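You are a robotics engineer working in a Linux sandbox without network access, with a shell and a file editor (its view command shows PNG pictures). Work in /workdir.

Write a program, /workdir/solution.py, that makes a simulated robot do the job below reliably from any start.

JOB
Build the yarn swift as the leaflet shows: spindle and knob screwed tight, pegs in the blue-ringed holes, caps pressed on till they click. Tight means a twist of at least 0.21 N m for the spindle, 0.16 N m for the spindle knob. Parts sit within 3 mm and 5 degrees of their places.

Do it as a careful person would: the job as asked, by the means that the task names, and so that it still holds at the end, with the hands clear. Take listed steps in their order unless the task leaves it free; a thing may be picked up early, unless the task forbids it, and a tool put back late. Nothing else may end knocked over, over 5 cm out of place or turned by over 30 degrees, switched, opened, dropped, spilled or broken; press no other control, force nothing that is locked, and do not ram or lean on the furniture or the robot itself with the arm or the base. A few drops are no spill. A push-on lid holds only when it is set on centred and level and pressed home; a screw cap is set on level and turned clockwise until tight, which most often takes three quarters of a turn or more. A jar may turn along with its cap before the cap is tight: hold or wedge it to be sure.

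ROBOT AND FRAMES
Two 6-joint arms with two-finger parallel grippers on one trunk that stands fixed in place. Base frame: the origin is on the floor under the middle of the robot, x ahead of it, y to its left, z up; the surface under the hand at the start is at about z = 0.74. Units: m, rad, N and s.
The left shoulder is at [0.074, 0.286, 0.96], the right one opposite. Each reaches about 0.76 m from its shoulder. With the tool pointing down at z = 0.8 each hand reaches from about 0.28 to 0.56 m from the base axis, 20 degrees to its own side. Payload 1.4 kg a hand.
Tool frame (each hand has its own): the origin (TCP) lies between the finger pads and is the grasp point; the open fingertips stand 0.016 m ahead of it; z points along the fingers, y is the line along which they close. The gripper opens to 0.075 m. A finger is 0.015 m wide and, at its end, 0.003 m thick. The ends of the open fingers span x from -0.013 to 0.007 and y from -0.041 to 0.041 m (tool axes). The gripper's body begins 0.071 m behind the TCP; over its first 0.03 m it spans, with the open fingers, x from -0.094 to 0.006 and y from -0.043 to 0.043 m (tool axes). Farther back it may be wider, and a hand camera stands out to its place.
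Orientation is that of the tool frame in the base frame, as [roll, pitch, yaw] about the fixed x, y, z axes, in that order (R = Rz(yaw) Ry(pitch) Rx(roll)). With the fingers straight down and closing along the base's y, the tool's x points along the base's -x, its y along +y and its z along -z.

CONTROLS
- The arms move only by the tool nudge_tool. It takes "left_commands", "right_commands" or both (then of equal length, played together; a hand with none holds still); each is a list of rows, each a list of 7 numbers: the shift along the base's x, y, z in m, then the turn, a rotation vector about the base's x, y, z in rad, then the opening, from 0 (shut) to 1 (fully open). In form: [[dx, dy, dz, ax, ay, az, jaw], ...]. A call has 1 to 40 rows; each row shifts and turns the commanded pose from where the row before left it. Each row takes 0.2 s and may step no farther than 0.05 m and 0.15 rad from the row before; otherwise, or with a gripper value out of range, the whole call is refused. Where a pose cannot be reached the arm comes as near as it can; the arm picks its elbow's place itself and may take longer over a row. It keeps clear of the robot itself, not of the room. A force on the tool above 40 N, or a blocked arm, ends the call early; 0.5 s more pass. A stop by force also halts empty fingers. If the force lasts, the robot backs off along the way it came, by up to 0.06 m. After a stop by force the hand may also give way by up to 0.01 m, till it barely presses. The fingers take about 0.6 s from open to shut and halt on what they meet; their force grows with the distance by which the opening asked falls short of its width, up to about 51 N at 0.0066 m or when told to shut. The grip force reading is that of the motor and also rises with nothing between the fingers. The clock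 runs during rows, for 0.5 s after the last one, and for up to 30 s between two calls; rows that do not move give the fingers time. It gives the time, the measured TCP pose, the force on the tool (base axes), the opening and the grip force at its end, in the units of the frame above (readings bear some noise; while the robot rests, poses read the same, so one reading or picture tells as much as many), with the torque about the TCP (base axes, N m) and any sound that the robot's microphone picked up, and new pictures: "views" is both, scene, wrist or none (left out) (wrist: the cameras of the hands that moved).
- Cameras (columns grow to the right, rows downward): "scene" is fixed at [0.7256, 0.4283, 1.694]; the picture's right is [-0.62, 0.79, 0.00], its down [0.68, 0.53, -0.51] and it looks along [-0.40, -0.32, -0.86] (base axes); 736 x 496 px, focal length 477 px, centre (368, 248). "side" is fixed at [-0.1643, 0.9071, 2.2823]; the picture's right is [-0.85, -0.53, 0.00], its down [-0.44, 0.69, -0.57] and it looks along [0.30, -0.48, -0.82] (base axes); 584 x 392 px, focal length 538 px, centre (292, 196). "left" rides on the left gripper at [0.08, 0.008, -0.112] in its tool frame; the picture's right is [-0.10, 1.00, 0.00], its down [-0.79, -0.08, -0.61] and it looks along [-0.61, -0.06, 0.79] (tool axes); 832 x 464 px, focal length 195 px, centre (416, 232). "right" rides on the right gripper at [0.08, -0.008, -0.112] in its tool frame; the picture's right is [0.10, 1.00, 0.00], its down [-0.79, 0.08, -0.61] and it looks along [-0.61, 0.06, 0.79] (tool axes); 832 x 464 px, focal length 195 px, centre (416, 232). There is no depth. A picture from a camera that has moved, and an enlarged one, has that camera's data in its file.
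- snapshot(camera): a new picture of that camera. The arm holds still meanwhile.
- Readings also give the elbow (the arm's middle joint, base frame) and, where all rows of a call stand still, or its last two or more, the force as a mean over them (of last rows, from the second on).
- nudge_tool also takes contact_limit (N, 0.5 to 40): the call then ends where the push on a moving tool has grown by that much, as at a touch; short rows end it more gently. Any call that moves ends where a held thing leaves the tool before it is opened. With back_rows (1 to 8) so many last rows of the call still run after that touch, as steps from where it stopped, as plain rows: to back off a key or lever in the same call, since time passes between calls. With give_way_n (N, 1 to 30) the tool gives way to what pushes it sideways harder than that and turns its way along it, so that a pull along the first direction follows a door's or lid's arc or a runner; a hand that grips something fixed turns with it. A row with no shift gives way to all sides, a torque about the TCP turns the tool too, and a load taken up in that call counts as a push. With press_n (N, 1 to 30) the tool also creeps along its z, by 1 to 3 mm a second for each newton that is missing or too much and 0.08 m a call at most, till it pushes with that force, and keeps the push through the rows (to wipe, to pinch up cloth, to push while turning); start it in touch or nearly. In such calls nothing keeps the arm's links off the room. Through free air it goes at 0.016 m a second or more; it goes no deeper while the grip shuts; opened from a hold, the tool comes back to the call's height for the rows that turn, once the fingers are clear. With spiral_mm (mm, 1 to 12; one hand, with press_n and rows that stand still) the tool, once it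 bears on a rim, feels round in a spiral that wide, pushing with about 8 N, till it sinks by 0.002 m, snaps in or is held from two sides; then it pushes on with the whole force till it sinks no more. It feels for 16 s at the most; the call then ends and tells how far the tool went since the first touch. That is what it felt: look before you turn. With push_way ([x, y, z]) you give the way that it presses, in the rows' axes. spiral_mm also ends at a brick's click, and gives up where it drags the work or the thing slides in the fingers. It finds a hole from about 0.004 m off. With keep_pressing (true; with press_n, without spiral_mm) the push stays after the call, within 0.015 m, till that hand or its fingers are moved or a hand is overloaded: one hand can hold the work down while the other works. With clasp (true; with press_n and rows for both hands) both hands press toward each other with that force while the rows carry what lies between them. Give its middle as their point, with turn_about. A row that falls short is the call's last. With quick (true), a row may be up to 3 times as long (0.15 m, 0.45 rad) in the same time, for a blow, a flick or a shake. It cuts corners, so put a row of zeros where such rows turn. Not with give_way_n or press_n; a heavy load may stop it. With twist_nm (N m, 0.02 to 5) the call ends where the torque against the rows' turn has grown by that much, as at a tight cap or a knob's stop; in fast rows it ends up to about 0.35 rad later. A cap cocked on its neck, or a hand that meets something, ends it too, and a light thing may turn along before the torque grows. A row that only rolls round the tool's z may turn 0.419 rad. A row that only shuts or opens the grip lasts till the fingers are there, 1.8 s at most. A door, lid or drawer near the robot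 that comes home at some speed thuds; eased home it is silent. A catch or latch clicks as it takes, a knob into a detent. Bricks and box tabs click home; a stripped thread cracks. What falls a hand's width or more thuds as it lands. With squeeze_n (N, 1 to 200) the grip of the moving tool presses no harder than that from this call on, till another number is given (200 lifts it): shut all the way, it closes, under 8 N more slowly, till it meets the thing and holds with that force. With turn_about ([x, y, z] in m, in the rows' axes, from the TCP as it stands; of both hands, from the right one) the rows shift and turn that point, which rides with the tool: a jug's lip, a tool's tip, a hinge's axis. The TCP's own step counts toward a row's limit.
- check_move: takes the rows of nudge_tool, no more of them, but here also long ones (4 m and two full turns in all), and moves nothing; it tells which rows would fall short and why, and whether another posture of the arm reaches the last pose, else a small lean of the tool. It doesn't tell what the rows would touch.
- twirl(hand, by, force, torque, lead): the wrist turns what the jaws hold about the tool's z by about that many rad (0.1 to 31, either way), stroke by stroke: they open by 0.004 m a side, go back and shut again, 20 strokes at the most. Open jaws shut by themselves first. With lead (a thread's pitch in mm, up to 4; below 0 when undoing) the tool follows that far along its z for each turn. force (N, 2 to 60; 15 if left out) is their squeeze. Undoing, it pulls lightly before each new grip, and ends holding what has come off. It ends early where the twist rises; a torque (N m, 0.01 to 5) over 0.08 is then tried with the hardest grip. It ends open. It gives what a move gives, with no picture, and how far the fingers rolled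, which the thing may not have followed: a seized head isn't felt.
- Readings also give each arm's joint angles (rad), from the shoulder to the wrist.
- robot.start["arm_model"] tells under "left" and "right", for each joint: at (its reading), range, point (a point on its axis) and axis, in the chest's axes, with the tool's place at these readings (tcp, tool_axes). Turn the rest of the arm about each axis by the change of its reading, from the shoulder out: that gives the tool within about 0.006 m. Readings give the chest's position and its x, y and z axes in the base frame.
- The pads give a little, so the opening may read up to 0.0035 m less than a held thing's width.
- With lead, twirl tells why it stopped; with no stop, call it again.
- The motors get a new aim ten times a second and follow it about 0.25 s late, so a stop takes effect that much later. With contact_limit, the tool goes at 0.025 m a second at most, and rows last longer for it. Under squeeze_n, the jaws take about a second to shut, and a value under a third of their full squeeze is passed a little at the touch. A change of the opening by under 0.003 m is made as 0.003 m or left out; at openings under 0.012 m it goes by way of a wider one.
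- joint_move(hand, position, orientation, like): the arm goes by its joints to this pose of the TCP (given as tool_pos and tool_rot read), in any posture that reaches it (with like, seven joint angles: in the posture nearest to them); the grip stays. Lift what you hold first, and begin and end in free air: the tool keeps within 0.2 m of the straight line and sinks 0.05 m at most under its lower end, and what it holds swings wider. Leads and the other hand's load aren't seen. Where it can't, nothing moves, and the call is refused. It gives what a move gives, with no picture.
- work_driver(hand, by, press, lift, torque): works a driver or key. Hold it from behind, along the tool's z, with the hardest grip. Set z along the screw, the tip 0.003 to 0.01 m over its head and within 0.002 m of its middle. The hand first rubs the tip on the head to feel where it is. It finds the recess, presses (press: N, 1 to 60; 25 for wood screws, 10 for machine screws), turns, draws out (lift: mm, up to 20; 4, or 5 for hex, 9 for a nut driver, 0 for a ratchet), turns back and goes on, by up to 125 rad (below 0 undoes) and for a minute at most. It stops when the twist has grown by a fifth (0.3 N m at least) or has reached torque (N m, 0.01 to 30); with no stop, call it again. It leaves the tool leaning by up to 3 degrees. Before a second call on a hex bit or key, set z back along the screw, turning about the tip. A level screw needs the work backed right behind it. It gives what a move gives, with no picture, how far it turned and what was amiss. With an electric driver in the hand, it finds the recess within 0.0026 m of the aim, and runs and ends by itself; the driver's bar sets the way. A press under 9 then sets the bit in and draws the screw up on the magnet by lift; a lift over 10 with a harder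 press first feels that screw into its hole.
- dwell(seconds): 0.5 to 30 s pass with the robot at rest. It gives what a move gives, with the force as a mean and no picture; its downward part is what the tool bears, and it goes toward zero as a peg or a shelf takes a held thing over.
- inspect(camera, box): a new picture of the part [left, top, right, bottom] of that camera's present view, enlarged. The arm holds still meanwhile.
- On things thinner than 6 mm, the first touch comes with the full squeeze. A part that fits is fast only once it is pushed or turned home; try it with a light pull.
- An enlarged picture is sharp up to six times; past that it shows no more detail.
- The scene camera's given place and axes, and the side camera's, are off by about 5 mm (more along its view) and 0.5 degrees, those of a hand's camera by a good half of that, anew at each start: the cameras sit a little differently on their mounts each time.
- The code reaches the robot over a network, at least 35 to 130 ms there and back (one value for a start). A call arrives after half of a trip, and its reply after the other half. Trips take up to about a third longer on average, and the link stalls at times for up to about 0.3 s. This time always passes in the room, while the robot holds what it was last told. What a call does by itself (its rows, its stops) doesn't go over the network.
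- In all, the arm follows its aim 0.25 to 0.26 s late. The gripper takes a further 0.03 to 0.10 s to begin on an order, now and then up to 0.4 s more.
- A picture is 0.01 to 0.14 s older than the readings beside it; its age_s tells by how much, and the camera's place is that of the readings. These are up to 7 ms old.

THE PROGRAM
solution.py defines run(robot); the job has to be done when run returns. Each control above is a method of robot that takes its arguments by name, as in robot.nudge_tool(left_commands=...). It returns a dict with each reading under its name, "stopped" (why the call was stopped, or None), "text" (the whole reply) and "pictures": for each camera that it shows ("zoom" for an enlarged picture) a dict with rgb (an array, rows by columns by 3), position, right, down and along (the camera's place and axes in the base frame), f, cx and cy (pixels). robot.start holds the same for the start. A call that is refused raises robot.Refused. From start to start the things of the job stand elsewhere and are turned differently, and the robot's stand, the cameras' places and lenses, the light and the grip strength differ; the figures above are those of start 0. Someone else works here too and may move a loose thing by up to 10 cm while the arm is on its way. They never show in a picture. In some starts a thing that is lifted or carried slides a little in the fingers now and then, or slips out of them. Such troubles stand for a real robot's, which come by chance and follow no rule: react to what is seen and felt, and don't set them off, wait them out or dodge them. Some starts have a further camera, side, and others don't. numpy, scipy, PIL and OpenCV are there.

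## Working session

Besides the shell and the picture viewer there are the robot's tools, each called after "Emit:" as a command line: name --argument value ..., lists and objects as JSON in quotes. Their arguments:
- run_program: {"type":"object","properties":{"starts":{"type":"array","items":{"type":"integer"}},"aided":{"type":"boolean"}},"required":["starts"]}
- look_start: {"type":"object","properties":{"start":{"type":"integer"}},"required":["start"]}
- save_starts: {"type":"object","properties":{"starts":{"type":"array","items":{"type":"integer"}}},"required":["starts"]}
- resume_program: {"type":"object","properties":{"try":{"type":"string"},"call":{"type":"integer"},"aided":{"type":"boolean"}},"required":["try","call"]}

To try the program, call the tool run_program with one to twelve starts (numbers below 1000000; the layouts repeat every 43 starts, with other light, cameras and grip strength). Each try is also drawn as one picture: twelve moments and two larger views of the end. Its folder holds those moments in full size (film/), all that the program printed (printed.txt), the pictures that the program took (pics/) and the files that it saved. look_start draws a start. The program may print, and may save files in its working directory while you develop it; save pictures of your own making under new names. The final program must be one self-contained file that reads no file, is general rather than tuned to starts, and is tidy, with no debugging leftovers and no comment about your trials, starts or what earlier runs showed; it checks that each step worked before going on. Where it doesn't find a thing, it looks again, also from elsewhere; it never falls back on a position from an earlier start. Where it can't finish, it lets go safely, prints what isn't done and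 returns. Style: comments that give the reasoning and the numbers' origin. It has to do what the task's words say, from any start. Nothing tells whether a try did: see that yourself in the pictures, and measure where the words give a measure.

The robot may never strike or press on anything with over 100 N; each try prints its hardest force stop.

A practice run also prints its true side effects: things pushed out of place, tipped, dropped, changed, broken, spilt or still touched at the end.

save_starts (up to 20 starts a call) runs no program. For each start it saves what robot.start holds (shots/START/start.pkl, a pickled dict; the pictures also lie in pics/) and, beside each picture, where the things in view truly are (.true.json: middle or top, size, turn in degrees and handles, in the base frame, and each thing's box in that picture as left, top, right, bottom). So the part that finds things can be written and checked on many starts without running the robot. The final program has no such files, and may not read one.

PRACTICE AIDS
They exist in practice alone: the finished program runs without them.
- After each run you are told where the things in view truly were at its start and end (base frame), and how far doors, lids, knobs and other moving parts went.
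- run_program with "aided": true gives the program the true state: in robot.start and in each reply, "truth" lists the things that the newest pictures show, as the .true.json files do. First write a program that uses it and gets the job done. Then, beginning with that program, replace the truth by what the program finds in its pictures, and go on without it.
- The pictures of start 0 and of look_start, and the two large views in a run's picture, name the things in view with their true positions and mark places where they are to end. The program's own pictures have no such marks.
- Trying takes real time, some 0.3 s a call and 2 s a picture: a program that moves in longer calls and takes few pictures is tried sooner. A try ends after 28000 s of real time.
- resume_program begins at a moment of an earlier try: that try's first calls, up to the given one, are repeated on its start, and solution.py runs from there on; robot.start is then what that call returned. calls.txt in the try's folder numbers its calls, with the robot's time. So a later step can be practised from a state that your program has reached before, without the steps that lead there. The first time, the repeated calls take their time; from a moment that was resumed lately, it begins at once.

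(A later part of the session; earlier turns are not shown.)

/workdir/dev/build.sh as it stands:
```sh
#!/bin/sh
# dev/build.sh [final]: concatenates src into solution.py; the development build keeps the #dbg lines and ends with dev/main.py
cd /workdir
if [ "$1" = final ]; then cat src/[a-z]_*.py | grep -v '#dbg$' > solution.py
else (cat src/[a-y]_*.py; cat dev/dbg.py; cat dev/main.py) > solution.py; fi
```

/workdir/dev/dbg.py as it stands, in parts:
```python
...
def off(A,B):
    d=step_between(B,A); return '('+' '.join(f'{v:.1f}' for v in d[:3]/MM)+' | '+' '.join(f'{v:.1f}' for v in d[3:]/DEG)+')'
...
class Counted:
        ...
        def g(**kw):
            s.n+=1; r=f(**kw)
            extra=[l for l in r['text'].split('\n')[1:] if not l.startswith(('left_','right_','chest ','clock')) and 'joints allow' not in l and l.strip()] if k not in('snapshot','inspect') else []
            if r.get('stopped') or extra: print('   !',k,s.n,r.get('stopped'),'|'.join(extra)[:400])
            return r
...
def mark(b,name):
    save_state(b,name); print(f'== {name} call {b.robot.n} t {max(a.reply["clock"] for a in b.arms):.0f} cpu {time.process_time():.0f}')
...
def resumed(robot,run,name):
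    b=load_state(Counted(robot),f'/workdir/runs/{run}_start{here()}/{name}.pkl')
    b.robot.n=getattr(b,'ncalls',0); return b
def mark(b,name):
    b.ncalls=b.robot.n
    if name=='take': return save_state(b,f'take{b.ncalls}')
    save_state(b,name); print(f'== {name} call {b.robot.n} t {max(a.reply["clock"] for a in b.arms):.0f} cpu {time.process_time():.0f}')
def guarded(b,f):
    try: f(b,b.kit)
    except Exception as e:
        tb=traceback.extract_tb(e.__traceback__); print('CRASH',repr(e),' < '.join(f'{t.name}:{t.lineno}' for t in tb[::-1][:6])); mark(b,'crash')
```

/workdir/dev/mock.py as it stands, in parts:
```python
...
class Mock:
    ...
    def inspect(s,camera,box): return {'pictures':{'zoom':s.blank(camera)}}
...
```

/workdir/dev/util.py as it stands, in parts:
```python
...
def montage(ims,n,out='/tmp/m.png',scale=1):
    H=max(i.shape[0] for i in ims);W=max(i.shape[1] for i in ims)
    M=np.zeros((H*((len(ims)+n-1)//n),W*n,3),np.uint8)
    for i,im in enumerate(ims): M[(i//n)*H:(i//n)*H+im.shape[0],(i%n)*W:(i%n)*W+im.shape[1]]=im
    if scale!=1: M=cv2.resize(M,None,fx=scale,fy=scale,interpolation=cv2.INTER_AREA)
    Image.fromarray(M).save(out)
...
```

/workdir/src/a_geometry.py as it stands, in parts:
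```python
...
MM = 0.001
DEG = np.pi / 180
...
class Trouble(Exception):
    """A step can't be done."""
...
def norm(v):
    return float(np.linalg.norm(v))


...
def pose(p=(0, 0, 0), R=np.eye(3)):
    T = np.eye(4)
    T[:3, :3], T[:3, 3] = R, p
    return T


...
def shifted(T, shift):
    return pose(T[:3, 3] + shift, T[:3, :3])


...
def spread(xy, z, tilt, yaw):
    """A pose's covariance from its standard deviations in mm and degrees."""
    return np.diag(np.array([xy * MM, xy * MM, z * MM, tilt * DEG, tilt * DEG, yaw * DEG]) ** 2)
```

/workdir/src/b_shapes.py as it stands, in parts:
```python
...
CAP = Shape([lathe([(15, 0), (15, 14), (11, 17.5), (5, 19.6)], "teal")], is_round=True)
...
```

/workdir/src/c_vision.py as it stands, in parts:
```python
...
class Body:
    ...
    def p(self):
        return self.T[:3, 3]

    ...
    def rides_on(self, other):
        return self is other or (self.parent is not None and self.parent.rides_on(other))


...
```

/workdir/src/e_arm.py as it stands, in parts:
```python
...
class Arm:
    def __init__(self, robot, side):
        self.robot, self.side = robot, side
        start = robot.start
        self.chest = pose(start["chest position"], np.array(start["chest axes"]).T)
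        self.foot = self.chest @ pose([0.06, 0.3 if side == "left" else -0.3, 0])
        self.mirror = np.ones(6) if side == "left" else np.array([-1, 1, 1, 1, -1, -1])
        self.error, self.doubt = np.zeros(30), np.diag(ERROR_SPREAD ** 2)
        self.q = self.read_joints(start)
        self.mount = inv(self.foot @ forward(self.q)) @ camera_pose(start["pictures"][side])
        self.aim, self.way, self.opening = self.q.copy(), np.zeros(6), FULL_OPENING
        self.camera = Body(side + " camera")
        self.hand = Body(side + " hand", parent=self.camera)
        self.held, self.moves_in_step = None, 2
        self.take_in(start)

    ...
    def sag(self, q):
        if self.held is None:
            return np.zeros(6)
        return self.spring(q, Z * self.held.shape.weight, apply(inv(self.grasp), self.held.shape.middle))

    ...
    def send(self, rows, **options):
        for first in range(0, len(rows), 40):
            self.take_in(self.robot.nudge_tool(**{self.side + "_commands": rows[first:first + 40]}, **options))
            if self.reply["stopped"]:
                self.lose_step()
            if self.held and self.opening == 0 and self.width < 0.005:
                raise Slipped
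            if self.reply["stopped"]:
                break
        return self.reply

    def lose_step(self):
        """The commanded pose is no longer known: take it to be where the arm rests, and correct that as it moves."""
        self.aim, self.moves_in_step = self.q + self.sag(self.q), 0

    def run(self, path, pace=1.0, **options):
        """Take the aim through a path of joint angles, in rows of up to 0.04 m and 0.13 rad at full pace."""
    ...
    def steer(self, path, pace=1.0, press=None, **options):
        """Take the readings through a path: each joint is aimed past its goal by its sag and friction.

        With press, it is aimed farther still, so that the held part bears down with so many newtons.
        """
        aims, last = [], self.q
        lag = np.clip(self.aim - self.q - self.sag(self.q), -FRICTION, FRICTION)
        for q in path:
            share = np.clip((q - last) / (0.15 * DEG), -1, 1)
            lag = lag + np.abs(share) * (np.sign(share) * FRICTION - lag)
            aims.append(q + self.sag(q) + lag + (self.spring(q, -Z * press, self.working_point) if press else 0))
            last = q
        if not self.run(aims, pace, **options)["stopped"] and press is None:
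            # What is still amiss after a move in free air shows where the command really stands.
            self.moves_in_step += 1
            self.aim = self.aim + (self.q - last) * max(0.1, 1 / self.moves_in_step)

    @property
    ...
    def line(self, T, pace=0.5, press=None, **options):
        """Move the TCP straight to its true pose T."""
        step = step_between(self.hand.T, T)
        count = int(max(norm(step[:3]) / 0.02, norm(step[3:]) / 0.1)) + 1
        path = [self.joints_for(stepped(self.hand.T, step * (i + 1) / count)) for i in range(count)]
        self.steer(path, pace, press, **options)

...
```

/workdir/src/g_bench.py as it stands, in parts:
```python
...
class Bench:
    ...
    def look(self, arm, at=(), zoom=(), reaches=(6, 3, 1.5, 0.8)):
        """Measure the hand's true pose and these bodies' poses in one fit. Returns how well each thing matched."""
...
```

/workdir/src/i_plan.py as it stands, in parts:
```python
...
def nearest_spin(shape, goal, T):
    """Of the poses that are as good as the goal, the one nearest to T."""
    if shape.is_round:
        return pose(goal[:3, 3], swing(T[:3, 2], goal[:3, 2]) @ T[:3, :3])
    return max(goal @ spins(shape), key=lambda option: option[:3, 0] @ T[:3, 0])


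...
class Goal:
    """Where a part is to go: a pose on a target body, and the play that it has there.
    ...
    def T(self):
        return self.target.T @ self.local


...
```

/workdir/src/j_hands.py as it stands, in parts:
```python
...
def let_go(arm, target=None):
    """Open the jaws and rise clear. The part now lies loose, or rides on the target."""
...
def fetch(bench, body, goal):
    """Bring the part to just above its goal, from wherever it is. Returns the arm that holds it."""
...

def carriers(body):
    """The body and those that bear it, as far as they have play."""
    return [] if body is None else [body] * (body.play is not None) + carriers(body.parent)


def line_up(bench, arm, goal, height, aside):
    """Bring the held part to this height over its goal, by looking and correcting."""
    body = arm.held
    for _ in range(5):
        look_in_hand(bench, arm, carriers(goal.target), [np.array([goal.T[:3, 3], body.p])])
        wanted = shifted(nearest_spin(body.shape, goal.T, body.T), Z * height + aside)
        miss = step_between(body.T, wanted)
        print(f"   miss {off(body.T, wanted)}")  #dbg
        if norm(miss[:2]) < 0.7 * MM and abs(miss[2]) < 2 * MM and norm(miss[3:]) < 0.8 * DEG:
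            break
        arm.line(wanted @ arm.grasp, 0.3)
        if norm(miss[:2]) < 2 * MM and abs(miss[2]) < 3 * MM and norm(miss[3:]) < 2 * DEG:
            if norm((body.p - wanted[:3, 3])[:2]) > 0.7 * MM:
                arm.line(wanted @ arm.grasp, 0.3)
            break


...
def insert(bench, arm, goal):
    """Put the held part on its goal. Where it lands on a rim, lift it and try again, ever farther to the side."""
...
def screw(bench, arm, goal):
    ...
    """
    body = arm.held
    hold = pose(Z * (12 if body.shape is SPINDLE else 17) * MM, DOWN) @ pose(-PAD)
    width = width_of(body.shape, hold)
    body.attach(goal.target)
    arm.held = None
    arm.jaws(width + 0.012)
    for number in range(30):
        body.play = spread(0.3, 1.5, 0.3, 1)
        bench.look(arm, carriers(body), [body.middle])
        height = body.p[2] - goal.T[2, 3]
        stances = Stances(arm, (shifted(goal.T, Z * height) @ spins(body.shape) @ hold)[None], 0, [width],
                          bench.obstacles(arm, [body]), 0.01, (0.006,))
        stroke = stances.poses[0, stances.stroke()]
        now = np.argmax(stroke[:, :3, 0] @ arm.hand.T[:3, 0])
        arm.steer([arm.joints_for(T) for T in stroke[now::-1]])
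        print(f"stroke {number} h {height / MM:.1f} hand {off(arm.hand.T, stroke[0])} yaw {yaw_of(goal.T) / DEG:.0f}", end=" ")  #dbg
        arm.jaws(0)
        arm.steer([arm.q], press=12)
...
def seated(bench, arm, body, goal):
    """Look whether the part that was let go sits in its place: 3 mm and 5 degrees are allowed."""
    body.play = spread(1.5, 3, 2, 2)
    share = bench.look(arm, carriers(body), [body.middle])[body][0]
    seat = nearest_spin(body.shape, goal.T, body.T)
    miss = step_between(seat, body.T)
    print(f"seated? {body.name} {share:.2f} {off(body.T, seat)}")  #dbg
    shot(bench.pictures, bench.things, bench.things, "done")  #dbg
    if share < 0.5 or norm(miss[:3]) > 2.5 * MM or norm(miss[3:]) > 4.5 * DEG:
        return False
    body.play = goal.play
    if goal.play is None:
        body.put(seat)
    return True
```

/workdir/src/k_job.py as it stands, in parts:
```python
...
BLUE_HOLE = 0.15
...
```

```bash
cd /workdir
python - <<'E'
def sub(f,a,b,n=1):
    s=open(f).read(); assert s.count(a)==n,(f,a,s.count(a)); open(f,'w').write(s.replace(a,b))
f='src/j_hands.py'
sub(f,'''def carriers(body):
    """The body and those that bear it, as far as they have play."""
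    return [] if body is None else [body] * (body.play is not None) + carriers(body.parent)
''','''def assembly(bench, body):
    """All that is built together with the body, as far as it has play."""
    while body.parent:
        body = body.parent
    return [thing for thing in bench.things if thing.rides_on(body) and thing.play is not None]
''')
sub(f,'carriers(goal.target)','assembly(bench, goal.target)')
sub(f,'''        body.play = spread(0.3, 1.5, 0.3, 1)
        bench.look(arm, carriers(body), [body.middle])
''','''        body.put(shifted(goal.T, Z * (body.p[2] - goal.T[2, 3])))
        body.play = spread(0.1, 1.5, 0.1, 1)
        bench.look(arm, assembly(bench, body), [body.middle])
''')
sub(f,'''    body.play = spread(1.5, 3, 2, 2)
    share = bench.look(arm, carriers(body), [body.middle])[body][0]
''','''    body.play = spread(0.5 if body.shape.is_round else 1.5, 3, 2, 2)
    share = bench.look(arm, assembly(bench, body), [body.middle])[body][0]
''')
f='src/e_arm.py'
sub(f,"        self.held, self.moves_in_step = None, 2\n","        self.held = None\n")
sub(f,'''            if self.reply["stopped"]:
                self.lose_step()
''','''            if self.reply["stopped"]:
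                self.aim = self.q
''')
sub(f,'''    def lose_step(self):
        """The commanded pose is no longer known: take it to be where the arm rests, and correct that as it moves."""
        self.aim, self.moves_in_step = self.q + self.sag(self.q), 0

''','')
sub(f,'''            # What is still amiss after a move in free air shows where the command really stands.
            self.moves_in_step += 1
            self.aim = self.aim + (self.q - last) * max(0.1, 1 / self.moves_in_step)
''','''            # What is still amiss in free air shows where the command really stands; sticking scatters by 0.15 degrees.
            amiss = self.q - last
            self.aim = self.aim + 0.7 * amiss - 0.6 * amiss.clip(-0.15 * DEG, 0.15 * DEG)
''')
E
cat > dev/main.py <<'E'
def put(b,body,goal,name):
    arm=fetch(b,body,goal); mark(b,name+'_hover')
    if not insert(b,arm,goal): raise Trouble('insert')
    mark(b,name+'_on')
    if body.shape is CAP:
        for F in (5,8,11,14,17,20):
            arm.steer([arm.q],press=F)
            print(F,off(body.T,nearest_spin(CAP,goal.T,body.T)),arm.reply[arm.side+'_force'],arm.width,[k for k in arm.reply if 'sound' in k])
        arm.steer([arm.q],press=0)
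    let_go(arm,goal.target)
    print(seated(b,arm,body,goal)); mark(b,name+'_done')
def go(b,k):
    k.knob.play=None; k.knob.local=pose([0,0,.075])
    holes=[Goal(bar,pose([x,0,.006]),.014,play=spread(.3,1,1.5,1)) for bar in (k.pale_arm,k.dark_arm) for x in (-BLUE_HOLE,BLUE_HOLE)]
    holes.sort(key=lambda g:-norm(g.T[:3,3]-b.right.foot[:3,3]))
    for i,(peg,goal) in enumerate(zip(k.pegs,holes)): put(b,peg,goal,f'peg{i}')
    for i,(peg,cap) in enumerate(zip(k.pegs[:1],k.caps)): put(b,cap,Goal(peg,pose([0,0,.109]),.008,.003),f'cap{i}')
def run(robot):
    b=resumed(robot,'022','knob_done')
    guarded(b,go)
E
dev/build.sh
```

```text
(no output)
```

Emit:
resume_program --try "022_start14" --call 660

```text
start 14: the program ran to its end; ended at 1138 s after 174 calls; force stops 0; side effects: none; picture: runs/023_start14/film.png
truly, at the start (base frame, m): pale swift foot middle [0.415, -0.06, 0.759], turned -90.0 degrees; dark swift foot middle [0.42, 0.275, 0.768], turned 0.0 degrees; nylon bush middle [0.266, -0.376, 0.754], turned -106.0 degrees; pale swift arm middle [0.445, 0.368, 0.766], turned -178.0 degrees; dark swift arm middle [0.42, 0.203, 0.766], turned 0.0 degrees; skein peg middle [0.49, -0.32, 0.808], turned -90.0 degrees; skein peg middle [0.49, -0.37, 0.808], turned -90.0 degrees; skein peg middle [0.49, -0.42, 0.808], turned -90.0 degrees; skein peg middle [0.49, -0.47, 0.808], turned -90.0 degrees; spindle middle [0.341, -0.555, 0.752], turned -124.0 degrees; spindle knob middle [0.246, -0.457, 0.759], turned -159.0 degrees; peg cap middle [0.42, -0.325, 0.758], turned -90.0 degrees; peg cap middle [0.42, -0.39, 0.758], turned -90.0 degrees; peg cap middle [0.48, -0.542, 0.75], turned -78.0 degrees; peg cap middle [0.366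, -0.392, 0.758], turned -43.0 degrees; peg rack middle [0.38, -0.395, 0.752], turned -90.0 degrees
truly, at the end (base frame, m): pale swift foot middle [0.366, -0.038, 0.759], turned -93.0 degrees; dark swift foot middle [0.366, -0.038, 0.752], turned -3.0 degrees; nylon bush middle [0.366, -0.038, 0.788], turned -45.0 degrees; pale swift arm middle [0.365, -0.038, 0.804], turned 132.0 degrees; dark swift arm middle [0.365, -0.038, 0.804], turned -139.0 degrees; skein peg middle [0.252, -0.136, 0.858], turned -49.0 degrees; skein peg middle [0.264, 0.073, 0.858], turned -5.0 degrees; skein peg middle [0.466, -0.149, 0.858], turned -63.0 degrees; skein peg middle [0.55, 0.129, 0.748], turned -48.0 degrees; spindle middle [0.366, -0.038, 0.795], turned -31.0 degrees; spindle knob middle [0.366, -0.038, 0.826], turned 11.0 degrees; peg cap middle [0.385, 0.038, 0.774], turned -9.0 degrees; peg cap middle [0.419, -0.39, 0.758], turned -90.0 degrees; peg cap middle [0.48, -0.542, 0.75], turned -78.0 degrees; peg cap middle [0.365, -0.392, 0.758], turned -43.0 degrees; bar rest middle [0.42, 0.275, 0.748], turned -90.0 degrees
r', 0, 12, -30, 2.2), ('r', 0, 12, -30, 1.0)]
examine cap 0.96 (0.0 0.1 0.1 | -0.0 -0.1 0.1) tilt 0
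[32] examine cap 0.96 (0.2 0.2 -0.0 | 0.0 -0.0 0.2) tilt 0
[33] at grip (-0.2 0.7 -0.0 | 0.1 -0.0 0.0) width 28.9
in hand (0.4 0.4 -0.4 | -1.2 -0.2 -0.3) cap 0.97/176
[34] plan cap 1.6 stops 0 [('r', 0, 8, -165, 1.6)]
== cap0_hover call 797 t 1114 cpu 25
in hand (0.4 0.0 1.5 | -3.1 -0.2 -0.2) cap 0.96/176 pale foot 1.00/12 pale arm 0.00/0 peg 0.13/139 peg 0.00/0 peg 0.00/0 peg 0.00/0
[35] in hand (0.5 0.1 0.3 | -0.4 -0.0 0.0) cap 0.96/176 pale foot 1.00/12 pale arm 0.00/0 peg 0.11/136 peg 0.00/0 peg 0.00/0 peg 0.00/0
[36]    miss (3.5 -2.0 10.1 | 3.7 -1.6 0.3)
in hand (0.6 0.0 0.2 | -0.2 0.0 0.0) cap 0.96/176 pale foot 1.00/20 pale arm 0.00/0 peg 0.18/118 peg 0.00/0 peg 0.00/0 peg 0.00/0
[37] in hand (0.6 0.0 0.0 | 0.1 0.0 0.1) cap 0.96/175 pale foot 1.00/20 pale arm 0.00/0 peg 0.17/122 peg 0.00/0 peg 0.00/0 peg 0.00/0
[38]    miss (4.2 -2.9 3.8 | 1.7 0.9 0.1)
in hand (0.6 0.0 -0.1 | 0.1 0.0 0.0) cap 0.96/175 pale foot 1.00/20 pale arm 0.00/0 peg 0.18/134 peg 0.00/0 peg 0.00/0 peg 0.00/0
[39] in hand (0.6 0.1 0.1 | -0.2 0.0 0.0) cap 0.95/176 pale foot 1.00/18 pale arm 0.00/0 peg 0.21/135 peg 0.00/0 peg 0.00/0 peg 0.00/0
[40]    miss (4.5 -2.6 10.0 | 2.4 0.2 0.2)
in hand (0.6 0.0 0.1 | -0.0 0.0 0.0) cap 0.96/176 pale foot 1.00/24 pale arm 0.00/0 peg 0.31/110 peg 0.00/0 peg 0.00/0 peg 0.00/0
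[41] in hand (0.6 0.0 0.0 | 0.2 0.0 0.0) cap 0.96/175 pale foot 1.00/25 pale arm 0.00/0 peg 0.28/109 peg 0.00/0 peg 0.00/0 peg 0.00/0
[42]    miss (4.1 -4.4 2.0 | 1.7 2.1 -0.1)
in hand (0.6 -0.0 0.0 | 0.2 0.0 0.0) cap 0.89/176 pale foot 1.00/31 pale arm 0.00/0 peg 0.23/95 peg 0.00/0 peg 0.00/0 peg 0.00/0
[43] in hand (0.6 0.0 0.0 | 0.2 0.0 0.0) cap 0.87/175 pale foot 1.00/31 pale arm 0.00/0 peg 0.31/97 peg 0.00/0 peg 0.00/0 peg 0.00/0
[44]    miss (5.5 -4.8 -6.6 | 1.0 4.4 -0.6)
   lower to 0: (-6.7 -3.2 -6.9 | -1.1 1.8 0.2) F [5. 5. 1.]
== cap0_on call 823 t 1128 cpu 32
5 (-17.4 -9.1 -21.3 | -2.5 4.8 -1.3) [-6.4, -7.2, -1.3] 0.0287 []
8 (-36.1 -19.8 -55.9 | -5.8 10.0 -2.9) [-3.6, -5.5, 0.0] 0.0287 []
11 (-54.6 -31.3 -93.9 | -9.0 15.2 -4.4) [1.2, 0.5, -0.2] 0.0287 []
14 (-72.8 -41.1 -134.5 | -11.8 20.0 -5.8) [4.6, 5.0, 3.1] 0.0287 []
17 (-74.2 -41.2 -137.3 | -11.8 20.4 -5.9) [-3.3, -5.0, 15.9] 0.0287 []
20 (-74.9 -41.5 -138.9 | -11.8 20.6 -5.9) [1.1, -0.2, 17.8] 0.0287 []
seated? cap 0.40 (-73.1 -40.6 -138.6 | -11.0 21.5 -5.0)
[45] False
== cap0_done call 834 t 1138 cpu 33
```

```bash
cd /workdir; head -75 runs/023_start14/printed.txt | cut -c1-170
```

```text
plan peg 4.1 stops 0 [('r', 0, 80, -30, 0.4), ('r', 0, 80, -30, 0.7)]
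examine peg 0.94 (3.6 -0.6 -1.6 | -0.1 -1.5 0.0) tilt 2
[1] examine peg 0.91 (-1.1 0.1 0.0 | 0.2 1.4 0.0) tilt 0
[2] at grip (-0.1 0.4 -0.2 | 0.1 0.0 0.1) width 14.4
in hand (1.2 -0.4 -2.1 | -0.5 0.0 0.2) peg 0.98/119
[3] plan peg 0.7 stops 0 [('r', 0, 80, -165, 0.7)]
== peg0_hover call 673 t 996 cpu 3
in hand (0.8 -0.6 -1.0 | 0.8 0.0 0.0) peg 0.83/109 pale foot 1.00/46 pale arm 0.00/0
[4]    miss (-1.7 -6.5 6.0 | -1.5 0.4 0.0)
in hand (0.7 0.0 0.6 | -0.7 -0.1 -0.0) peg 0.80/109 pale foot 1.00/45 pale arm 0.00/0
[5]    miss (-0.4 -0.4 1.3 | 0.6 -0.5 -0.0)
   lower to 11: (-0.6 -1.4 16.2 | 0.1 -0.2 -0.0) F [-1. -1.  1.]
in hand (0.8 -0.0 -0.3 | 0.8 0.1 0.1) peg 0.70/111 pale foot 1.00/47 pale arm 0.00/0
[6]    miss (-2.7 -3.1 -0.3 | -0.7 0.6 0.0)
in hand (0.7 0.2 0.0 | -0.3 -0.0 0.0) peg 0.75/108 pale foot 1.00/45 pale arm 0.00/0
[7]    miss (-1.0 0.2 -2.0 | 0.4 -0.2 -0.0)
   lower to 16: (-1.2 -1.1 16.0 | -0.2 0.3 -0.0) F [2. 2. 1.]
   lower to 8: (-0.1 -0.7 7.6 | -0.2 -0.0 0.1) F [4. 3. 0.]
   lower to 0: (-0.3 -0.6 2.0 | 0.0 -0.1 0.2) F [2. 2. 8.]
== peg0_on call 690 t 1008 cpu 5
   ! nudge_tool 691 None heard: thud
seated? peg 0.08 (-0.3 -0.5 2.0 | -0.1 -0.3 -0.0)
[8] False
== peg0_done call 694 t 1011 cpu 6
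plan peg 3.7 stops 0 [('r', 0, 80, -15, 0.3), ('r', 0, 80, -15, 0.3)]
examine peg 0.94 (2.8 -0.4 -1.7 | 0.0 -1.3 0.0) tilt 1
[9] examine peg 0.91 (-0.8 0.1 -0.0 | 0.1 0.9 -0.0) tilt 1
[10] at grip (-1.0 0.7 0.3 | 0.4 0.1 0.1) width 14.6
in hand (0.3 -0.4 -0.2 | -0.7 -0.2 -0.2) peg 0.89/124
[11] plan peg 0.4 stops 0 [('r', 0, 80, -165, 0.4)]
== peg1_hover call 707 t 1027 cpu 8
in hand (0.4 -0.0 -0.3 | 0.6 -0.1 -0.1) peg 0.85/79 pale foot 0.89/76 pale arm 0.93/443 peg 0.11/47
[12] in hand (0.5 0.1 -0.2 | 0.2 -0.1 -0.1) peg 0.85/78 pale foot 0.89/76 pale arm 0.93/438 peg 0.06/51
[13]    miss (0.8 0.1 9.5 | -0.1 0.5 0.0)
in hand (0.5 -0.1 -0.1 | 0.2 -0.1 -0.1) peg 0.85/68 pale foot 0.89/79 pale arm 0.92/422 peg 0.07/41
[14] in hand (0.5 0.1 0.1 | -0.0 -0.1 -0.1) peg 0.84/68 pale foot 0.87/78 pale arm 0.93/421 peg 0.12/41
[15]    miss (-1.3 -0.6 0.2 | -0.0 0.5 0.0)
   lower to 10: (0.3 1.2 12.6 | 0.2 -0.0 -0.0) F [-0.  0.  0.]
   lower to 5: (0.4 0.3 6.1 | 0.1 -0.2 -0.0) F [-1.  1.  1.]
   lower to 0: (-3.5 -2.9 -7.2 | -0.6 0.8 0.2) F [-3. -1. -1.]
== peg1_on call 721 t 1037 cpu 11
seated? peg 0.95 (-4.0 -1.7 -4.2 | -1.2 2.5 -0.0)
[16] False
== peg1_done call 725 t 1040 cpu 12
plan peg 3.7 stops 0 [('r', 0, 80, -15, 0.3), ('r', 0, 80, -15, 0.3)]
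examine peg 0.93 (1.8 0.0 -1.2 | 0.1 -0.5 -0.1) tilt 1
[17] examine peg 0.94 (0.3 0.0 -0.0 | 0.0 -0.0 0.0) tilt 1
[18] at grip (-0.2 -0.4 0.1 | 0.1 -0.3 0.0) width 14.4
in hand (1.0 -1.5 -1.0 | -0.1 0.1 0.1) peg 0.91/123
[19] plan peg 0.3 stops 0 [('r', 0, 80, -165, 0.3)]
== peg2_hover call 737 t 1058 cpu 14
in hand (0.8 -0.5 1.0 | -0.1 0.1 0.1) peg 0.92/79 pale foot 0.99/73 pale arm 0.85/360 peg 0.09/45 peg 0.00/0
[20] in hand (0.8 0.1 0.3 | -0.3 0.1 0.1) peg 0.95/79 pale foot 0.97/73 pale arm 0.88/362 peg 0.04/46 peg 0.00/0
[21]    miss (0.4 -1.7 9.4 | -0.1 0.6 0.0)
in hand (0.7 0.1 -0.1 | 0.1 0.1 0.1) peg 0.95/76 pale foot 0.97/74 pale arm 0.86/358 peg 0.10/40 peg 0.00/0
[22] in hand (0.7 -0.0 0.3 | 0.0 0.1 0.1) peg 0.93/75 pale foot 0.97/73 pale arm 0.93/357 peg 0.07/41 peg 0.00/0
[23]    miss (1.7 0.7 2.5 | -0.0 0.3 0.0)
   lower to 8: (-0.8 0.8 10.0 | 0.2 -0.2 0.0) F [1. 0. 2.]
   lower to 2: (-0.9 0.1 3.6 | 0.2 -0.2 0.0) F [ 1. -0.  1.]
   lower to 0: (-2.0 -2.1 -3.4 | -0.5 0.3 0.2) F [-2. -4.  0.]
== peg2_on call 751 t 1067 cpu 18
seated? peg 1.00 (-1.5 -2.3 -2.2 | -1.9 1.8 -0.0)
[24] False
== peg2_done call 755 t 1070 cpu 18
plan peg 3.6 stops 0 [('r', 0, 80, -15, 0.3), ('r', 0, 80, -15, 0.3)]
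examine peg 0.94 (1.4 0.5 -0.9 | 0.3 -0.7 -0.0) tilt 1
[25] examine peg 0.94 (-1.7 0.3 0.8 | -0.0 0.8 0.0) tilt 0
[26] at grip (-0.3 0.0 -0.7 | 0.2 -0.1 -0.0) width 14.6
in hand (0.5 -0.5 0.4 | -1.1 -0.1 -0.1) peg 0.95/109
[27] plan peg 0.3 stops 0 [('r', 0, 80, -165, 0.3)]
== peg3_hover call 767 t 1084 cpu 20
in hand (0.4 0.3 -0.6 | -0.1 0.0 0.0) peg 0.85/116 pale foot 0.95/42 pale arm 0.79/242 peg 0.00/0 peg 0.89/44 peg 0.97/30
[28]    miss (2.9 -2.7 11.0 | 1.0 -0.2 0.0)
in hand (0.4 -0.0 0.3 | -0.2 0.0 0.0) peg 0.77/120 pale foot 0.97/37 pale arm 0.76/237 peg 0.00/0 peg 0.94/47 peg 1.00/26
[29]    miss (1.6 -1.5 -1.4 | 0.2 -0.4 0.0)
```

```bash
cd /workdir; python - <<'E'
import sys; sys.path.insert(0,'dev')
from util import *
montage([np.array(Image.open(f'runs/023_start14/{n}.jpg')) for n in('s007_ih','s015_ih','s016_done')],1)
E
```

```text
(no output)
```

View /tmp/m.png

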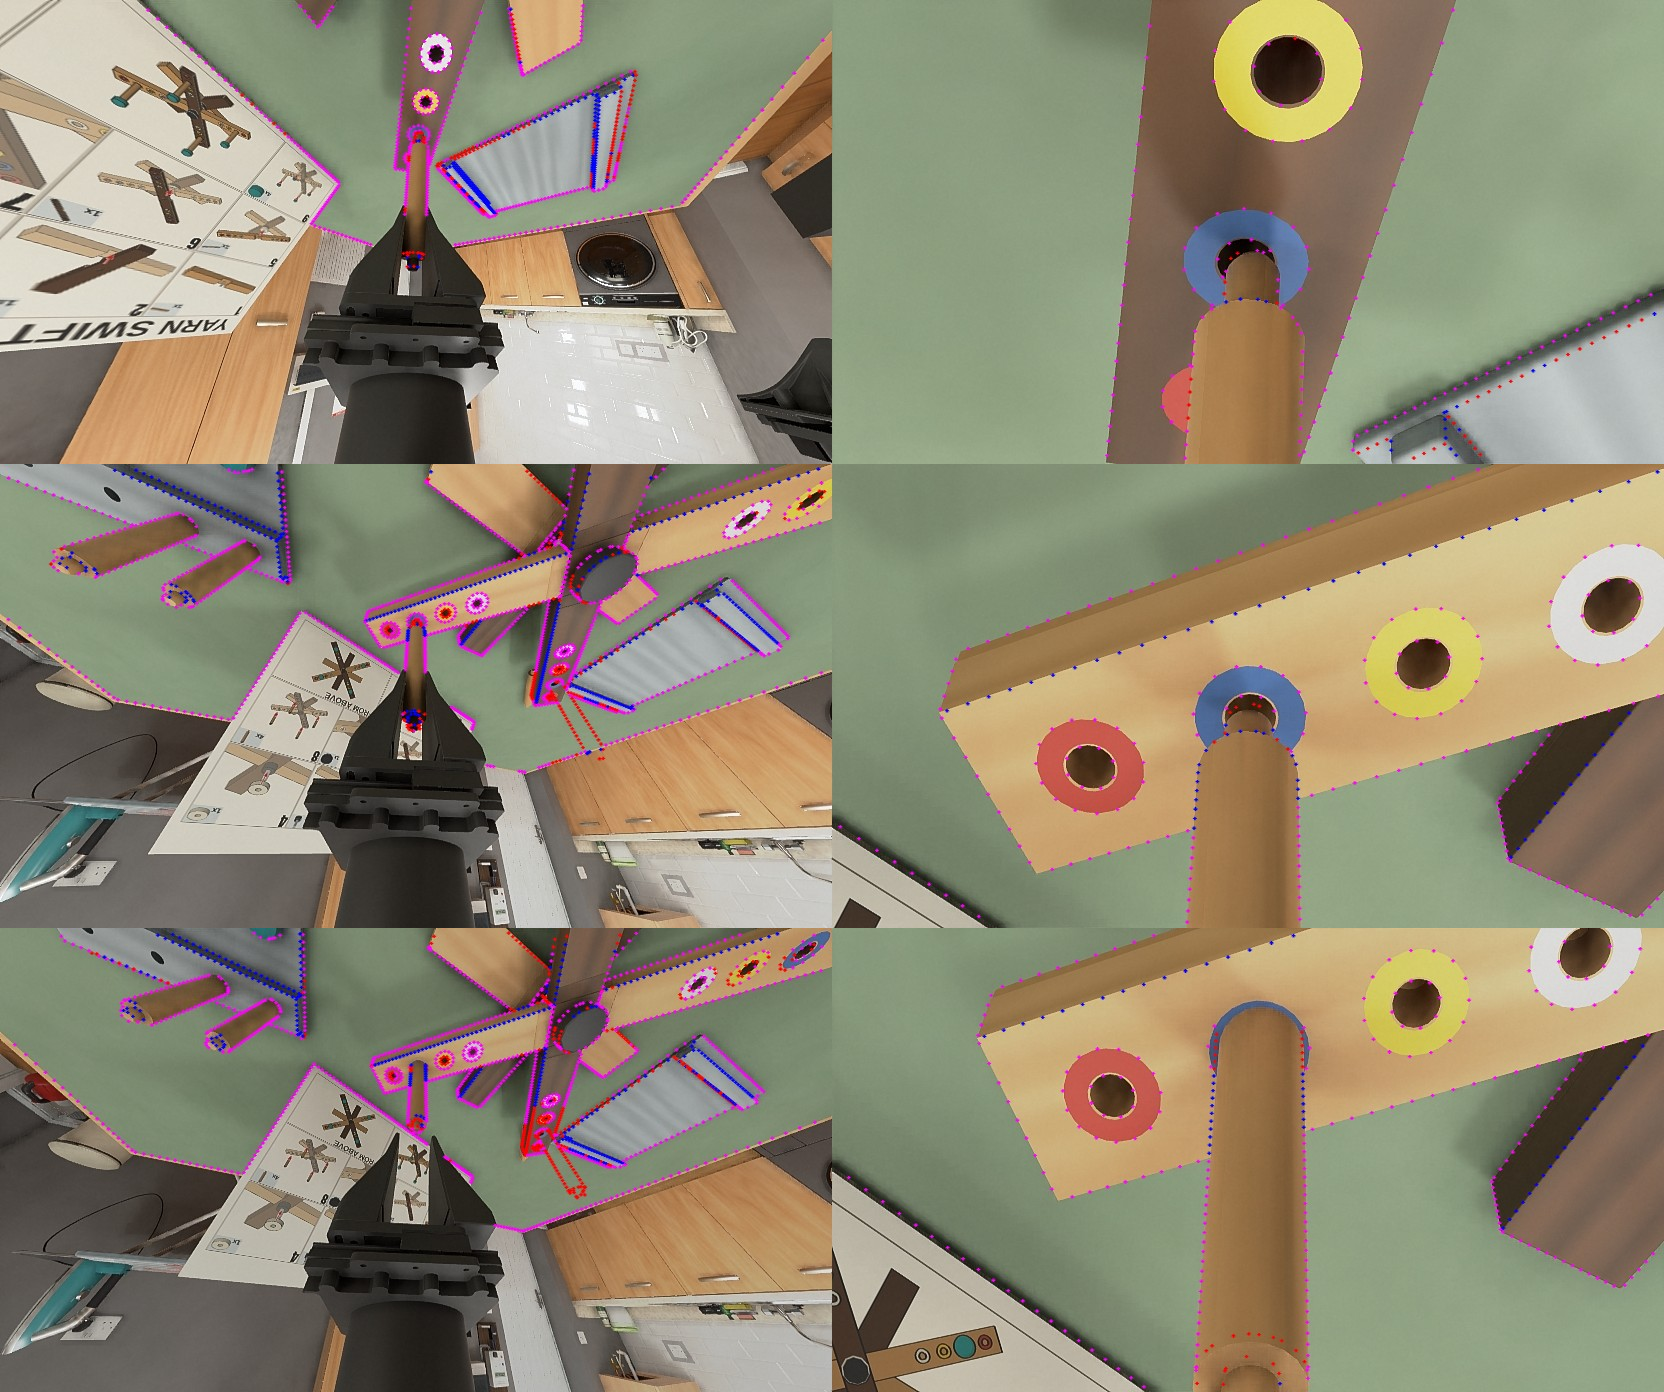

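```bash
cd /workdir; grep '==' runs/023_start14/printed.txt | tail -5; cat > dev/main.py <<'E'
def tru(b,names,near,cam='right'):
    r=b.robot.inspect(camera='scene',box=[0,0,736,496]); out=''
    for n in names:
        c=[t for t in r.get('truth',[]) if t['name']==n]
        if c:
            t=min(c,key=lambda t:norm(np.array(t['centre'])-near)); out+=f" {n[:9]} {t['centre']} y{t['yaw']:.0f} t{t['tilt']}"
    return out
def go(b,k):
    b.things.remove(k.pegs[0]); k.pale_arm.play=spread(.5,.5,1.5,2)
    peg,body=k.pegs[1],k.caps[0]; peg.local=pose([*peg.local[:2,3].round(2),.006]); goal=Goal(peg,pose([0,0,.109]),.008,.003)
    arm=fetch(b,body,goal); mark(b,'cap_hover')
    line_up(b,arm,goal,.012,np.zeros(3)); mark(b,'cap_lined')
    seat=nearest_spin(CAP,goal.T,body.T)
    for dz,F in ((8,0),(4,0),(0,0),(-4,0),(-8,0),(-8,3),(-8,6),(-8,9),(-8,12),(-8,15),(-8,18)):
        arm.line(shifted(seat,Z*dz*MM)@arm.grasp,.15,press=F)
        print(dz,F,off(body.T,seat),arm.reply[arm.side+'_force'],tru(b,['peg cap','skein peg','pale swift arm','pale swift foot'],seat[:3,3]))
    arm.steer([arm.q],press=0)
    let_go(arm,goal.target)
    print(seated(b,arm,body,goal)); print(tru(b,['peg cap','skein peg','pale swift arm','pale swift foot'],seat[:3,3]))
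def run(robot):
    b=resumed(robot,'023','peg3_done')
    guarded(b,go)
E
dev/build.sh
```

```text
== peg3_on call 780 t 1094 cpu 22
== peg3_done call 784 t 1096 cpu 23
== cap0_hover call 797 t 1114 cpu 25
== cap0_on call 823 t 1128 cpu 32
== cap0_done call 834 t 1138 cpu 33
```

Emit:
resume_program --try "023_start14" --call 784 --aided true

```text
start 14: the program ran to its end; ended at 1133 s after 50 calls; force stops 0; side effects: none; picture: runs/024_start14/film.png
truly, at the start (base frame, m): pale swift foot middle [0.415, -0.06, 0.759], turned -90.0 degrees; dark swift foot middle [0.42, 0.275, 0.768], turned 0.0 degrees; nylon bush middle [0.266, -0.376, 0.754], turned -106.0 degrees; pale swift arm middle [0.445, 0.368, 0.766], turned -178.0 degrees; dark swift arm middle [0.42, 0.203, 0.766], turned 0.0 degrees; skein peg middle [0.49, -0.32, 0.808], turned -90.0 degrees; skein peg middle [0.49, -0.37, 0.808], turned -90.0 degrees; skein peg middle [0.49, -0.42, 0.808], turned -90.0 degrees; skein peg middle [0.49, -0.47, 0.808], turned -90.0 degrees; spindle middle [0.341, -0.555, 0.752], turned -124.0 degrees; spindle knob middle [0.246, -0.457, 0.759], turned -159.0 degrees; peg cap middle [0.42, -0.325, 0.758], turned -90.0 degrees; peg cap middle [0.42, -0.39, 0.758], turned -90.0 degrees; peg cap middle [0.48, -0.542, 0.75], turned -78.0 degrees; peg cap middle [0.366, -0.392, 0.758], turned -43.0 degrees; peg rack middle [0.38, -0.395, 0.752], turned -90.0 degrees
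truly, at the end (base frame, m): pale swift foot middle [0.366, -0.038, 0.759], turned -93.0 degrees; dark swift foot middle [0.366, -0.038, 0.752], turned -3.0 degrees; pale swift arm middle [0.366, -0.037, 0.804], turned 125.0 degrees; dark swift arm middle [0.366, -0.038, 0.804], turned -145.0 degrees; skein peg middle [0.243, -0.125, 0.858], turned -10.0 degrees; skein peg middle [0.281, 0.086, 0.858], turned -41.0 degrees; skein peg middle [0.45, -0.161, 0.858], turned -102.0 degrees; skein peg middle [0.488, 0.049, 0.858], turned -69.0 degrees; spindle middle [0.366, -0.038, 0.795], turned -32.0 degrees; spindle knob middle [0.366, -0.038, 0.826], turned 11.0 degrees; peg cap middle [0.449, -0.161, 0.919], turned -77.0 degrees; peg cap middle [0.419, -0.39, 0.758], turned -90.0 degrees; peg cap middle [0.48, -0.542, 0.75], turned -78.0 degrees; peg cap middle [0.365, -0.392, 0.758], turned -43.0 degrees; yarn swift leaflet middle [0.718, -0.121, 0.873], turned -111.0 degrees; peg rack middle [0.379, -0.395, 0.752], turned -90.0 degrees
wif [0.366, -0.038, 0.804] y132 t0 pale swif [0.366, -0.038, 0.759] y-93 t0
4 0 (0.2 -0.7 2.5 | -0.1 -0.1 -0.1) [3.7, 1.6, 0.3]  peg cap [0.466, -0.151, 0.923] y-33 t3 skein peg [0.466, -0.15, 0.859] y-57 t1 pale swif [0.366, -0.038, 0.804] y132 t0 pale swif [0.366, -0.038, 0.759] y-93 t0
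0 0 (0.9 -0.3 0.4 | -0.0 -0.2 -0.1) [-5.2, -1.3, -1.5]  peg cap [0.466, -0.15, 0.921] y-33 t2 skein peg [0.466, -0.149, 0.859] y-57 t1 pale swif [0.366, -0.038, 0.804] y132 t0 pale swif [0.366, -0.038, 0.759] y-93 t0
-4 0 (1.8 0.4 -0.5 | 0.0 -0.4 -0.1) [2.8, 0.2, 2.6]  peg cap [0.467, -0.15, 0.92] y-33 t2 skein peg [0.467, -0.149, 0.858] y-57 t1 pale swif [0.366, -0.038, 0.804] y132 t0 pale swif [0.366, -0.038, 0.759] y-93 t0
-8 0 (2.2 1.3 -6.9 | 0.4 -0.4 0.3) [2.3, 1.3, 2.9]  peg cap [0.468, -0.149, 0.914] y-32 t2 skein peg [0.467, -0.149, 0.852] y-57 t1 pale swif [0.366, -0.039, 0.805] y132 t3 pale swif [0.366, -0.038, 0.759] y-93 t0
-8 3 (0.7 -1.1 -8.7 | -0.3 -0.2 -0.2) [-1.7, -1.5, 2.0]  peg cap [0.466, -0.151, 0.912] y-33 t3 skein peg [0.466, -0.151, 0.85] y-58 t0 pale swif [0.366, -0.039, 0.805] y132 t4 pale swif [0.366, -0.038, 0.759] y-93 t0
-8 6 (0.7 -0.4 -9.6 | -0.2 0.0 0.0) [-1.1, -0.2, 4.6]  peg cap [0.466, -0.15, 0.911] y-33 t3 skein peg [0.466, -0.151, 0.85] y-58 t1 pale swif [0.366, -0.039, 0.805] y132 t4 pale swif [0.366, -0.038, 0.759] y-93 t0
-8 9 (0.5 -0.4 -10.7 | -0.2 0.1 0.0) [-0.3, -0.5, 6.1]  peg cap [0.466, -0.15, 0.911] y-33 t3 skein peg [0.465, -0.151, 0.849] y-57 t1 pale swif [0.366, -0.039, 0.805] y131 t4 pale swif [0.366, -0.038, 0.759] y-93 t0
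-8 12 (1.1 -0.2 -11.4 | -0.1 -0.1 -0.0) [1.3, 0.3, 8.7]  peg cap [0.467, -0.15, 0.91] y-33 t2 skein peg [0.466, -0.151, 0.849] y-57 t2 pale swif [0.366, -0.039, 0.805] y131 t4 pale swif [0.366, -0.038, 0.759] y-93 t0
-8 15 (0.3 -1.0 -12.5 | -0.5 0.4 0.1) [-4.3, -1.9, 9.5]  peg cap [0.466, -0.151, 0.91] y-33 t3 skein peg [0.465, -0.152, 0.848] y-58 t2 pale swif [0.366, -0.039, 0.805] y131 t4 pale swif [0.366, -0.038, 0.759] y-93 t0
   ! nudge_tool 827 None heard: snap
-8 18 (0.1 -2.4 -14.0 | -0.8 0.4 -0.1) [0.6, -0.2, 13.9]  peg cap [0.467, -0.152, 0.909] y-33 t3 skein peg [0.465, -0.152, 0.848] y-58 t2 pale swif [0.366, -0.039, 0.805] y131 t4 pale swif [0.366, -0.038, 0.759] y-93 t0
seated? cap 0.03 (1.9 -1.1 -10.9 | -0.2 -0.0 -0.0)
[7] False
 peg cap [0.449, -0.161, 0.919] y-77 t1 skein peg [0.45, -0.161, 0.859] y-102 t1 pale swif [0.366, -0.037, 0.804] y125 t0 pale swif [0.366, -0.038, 0.759] y-93 t0
```

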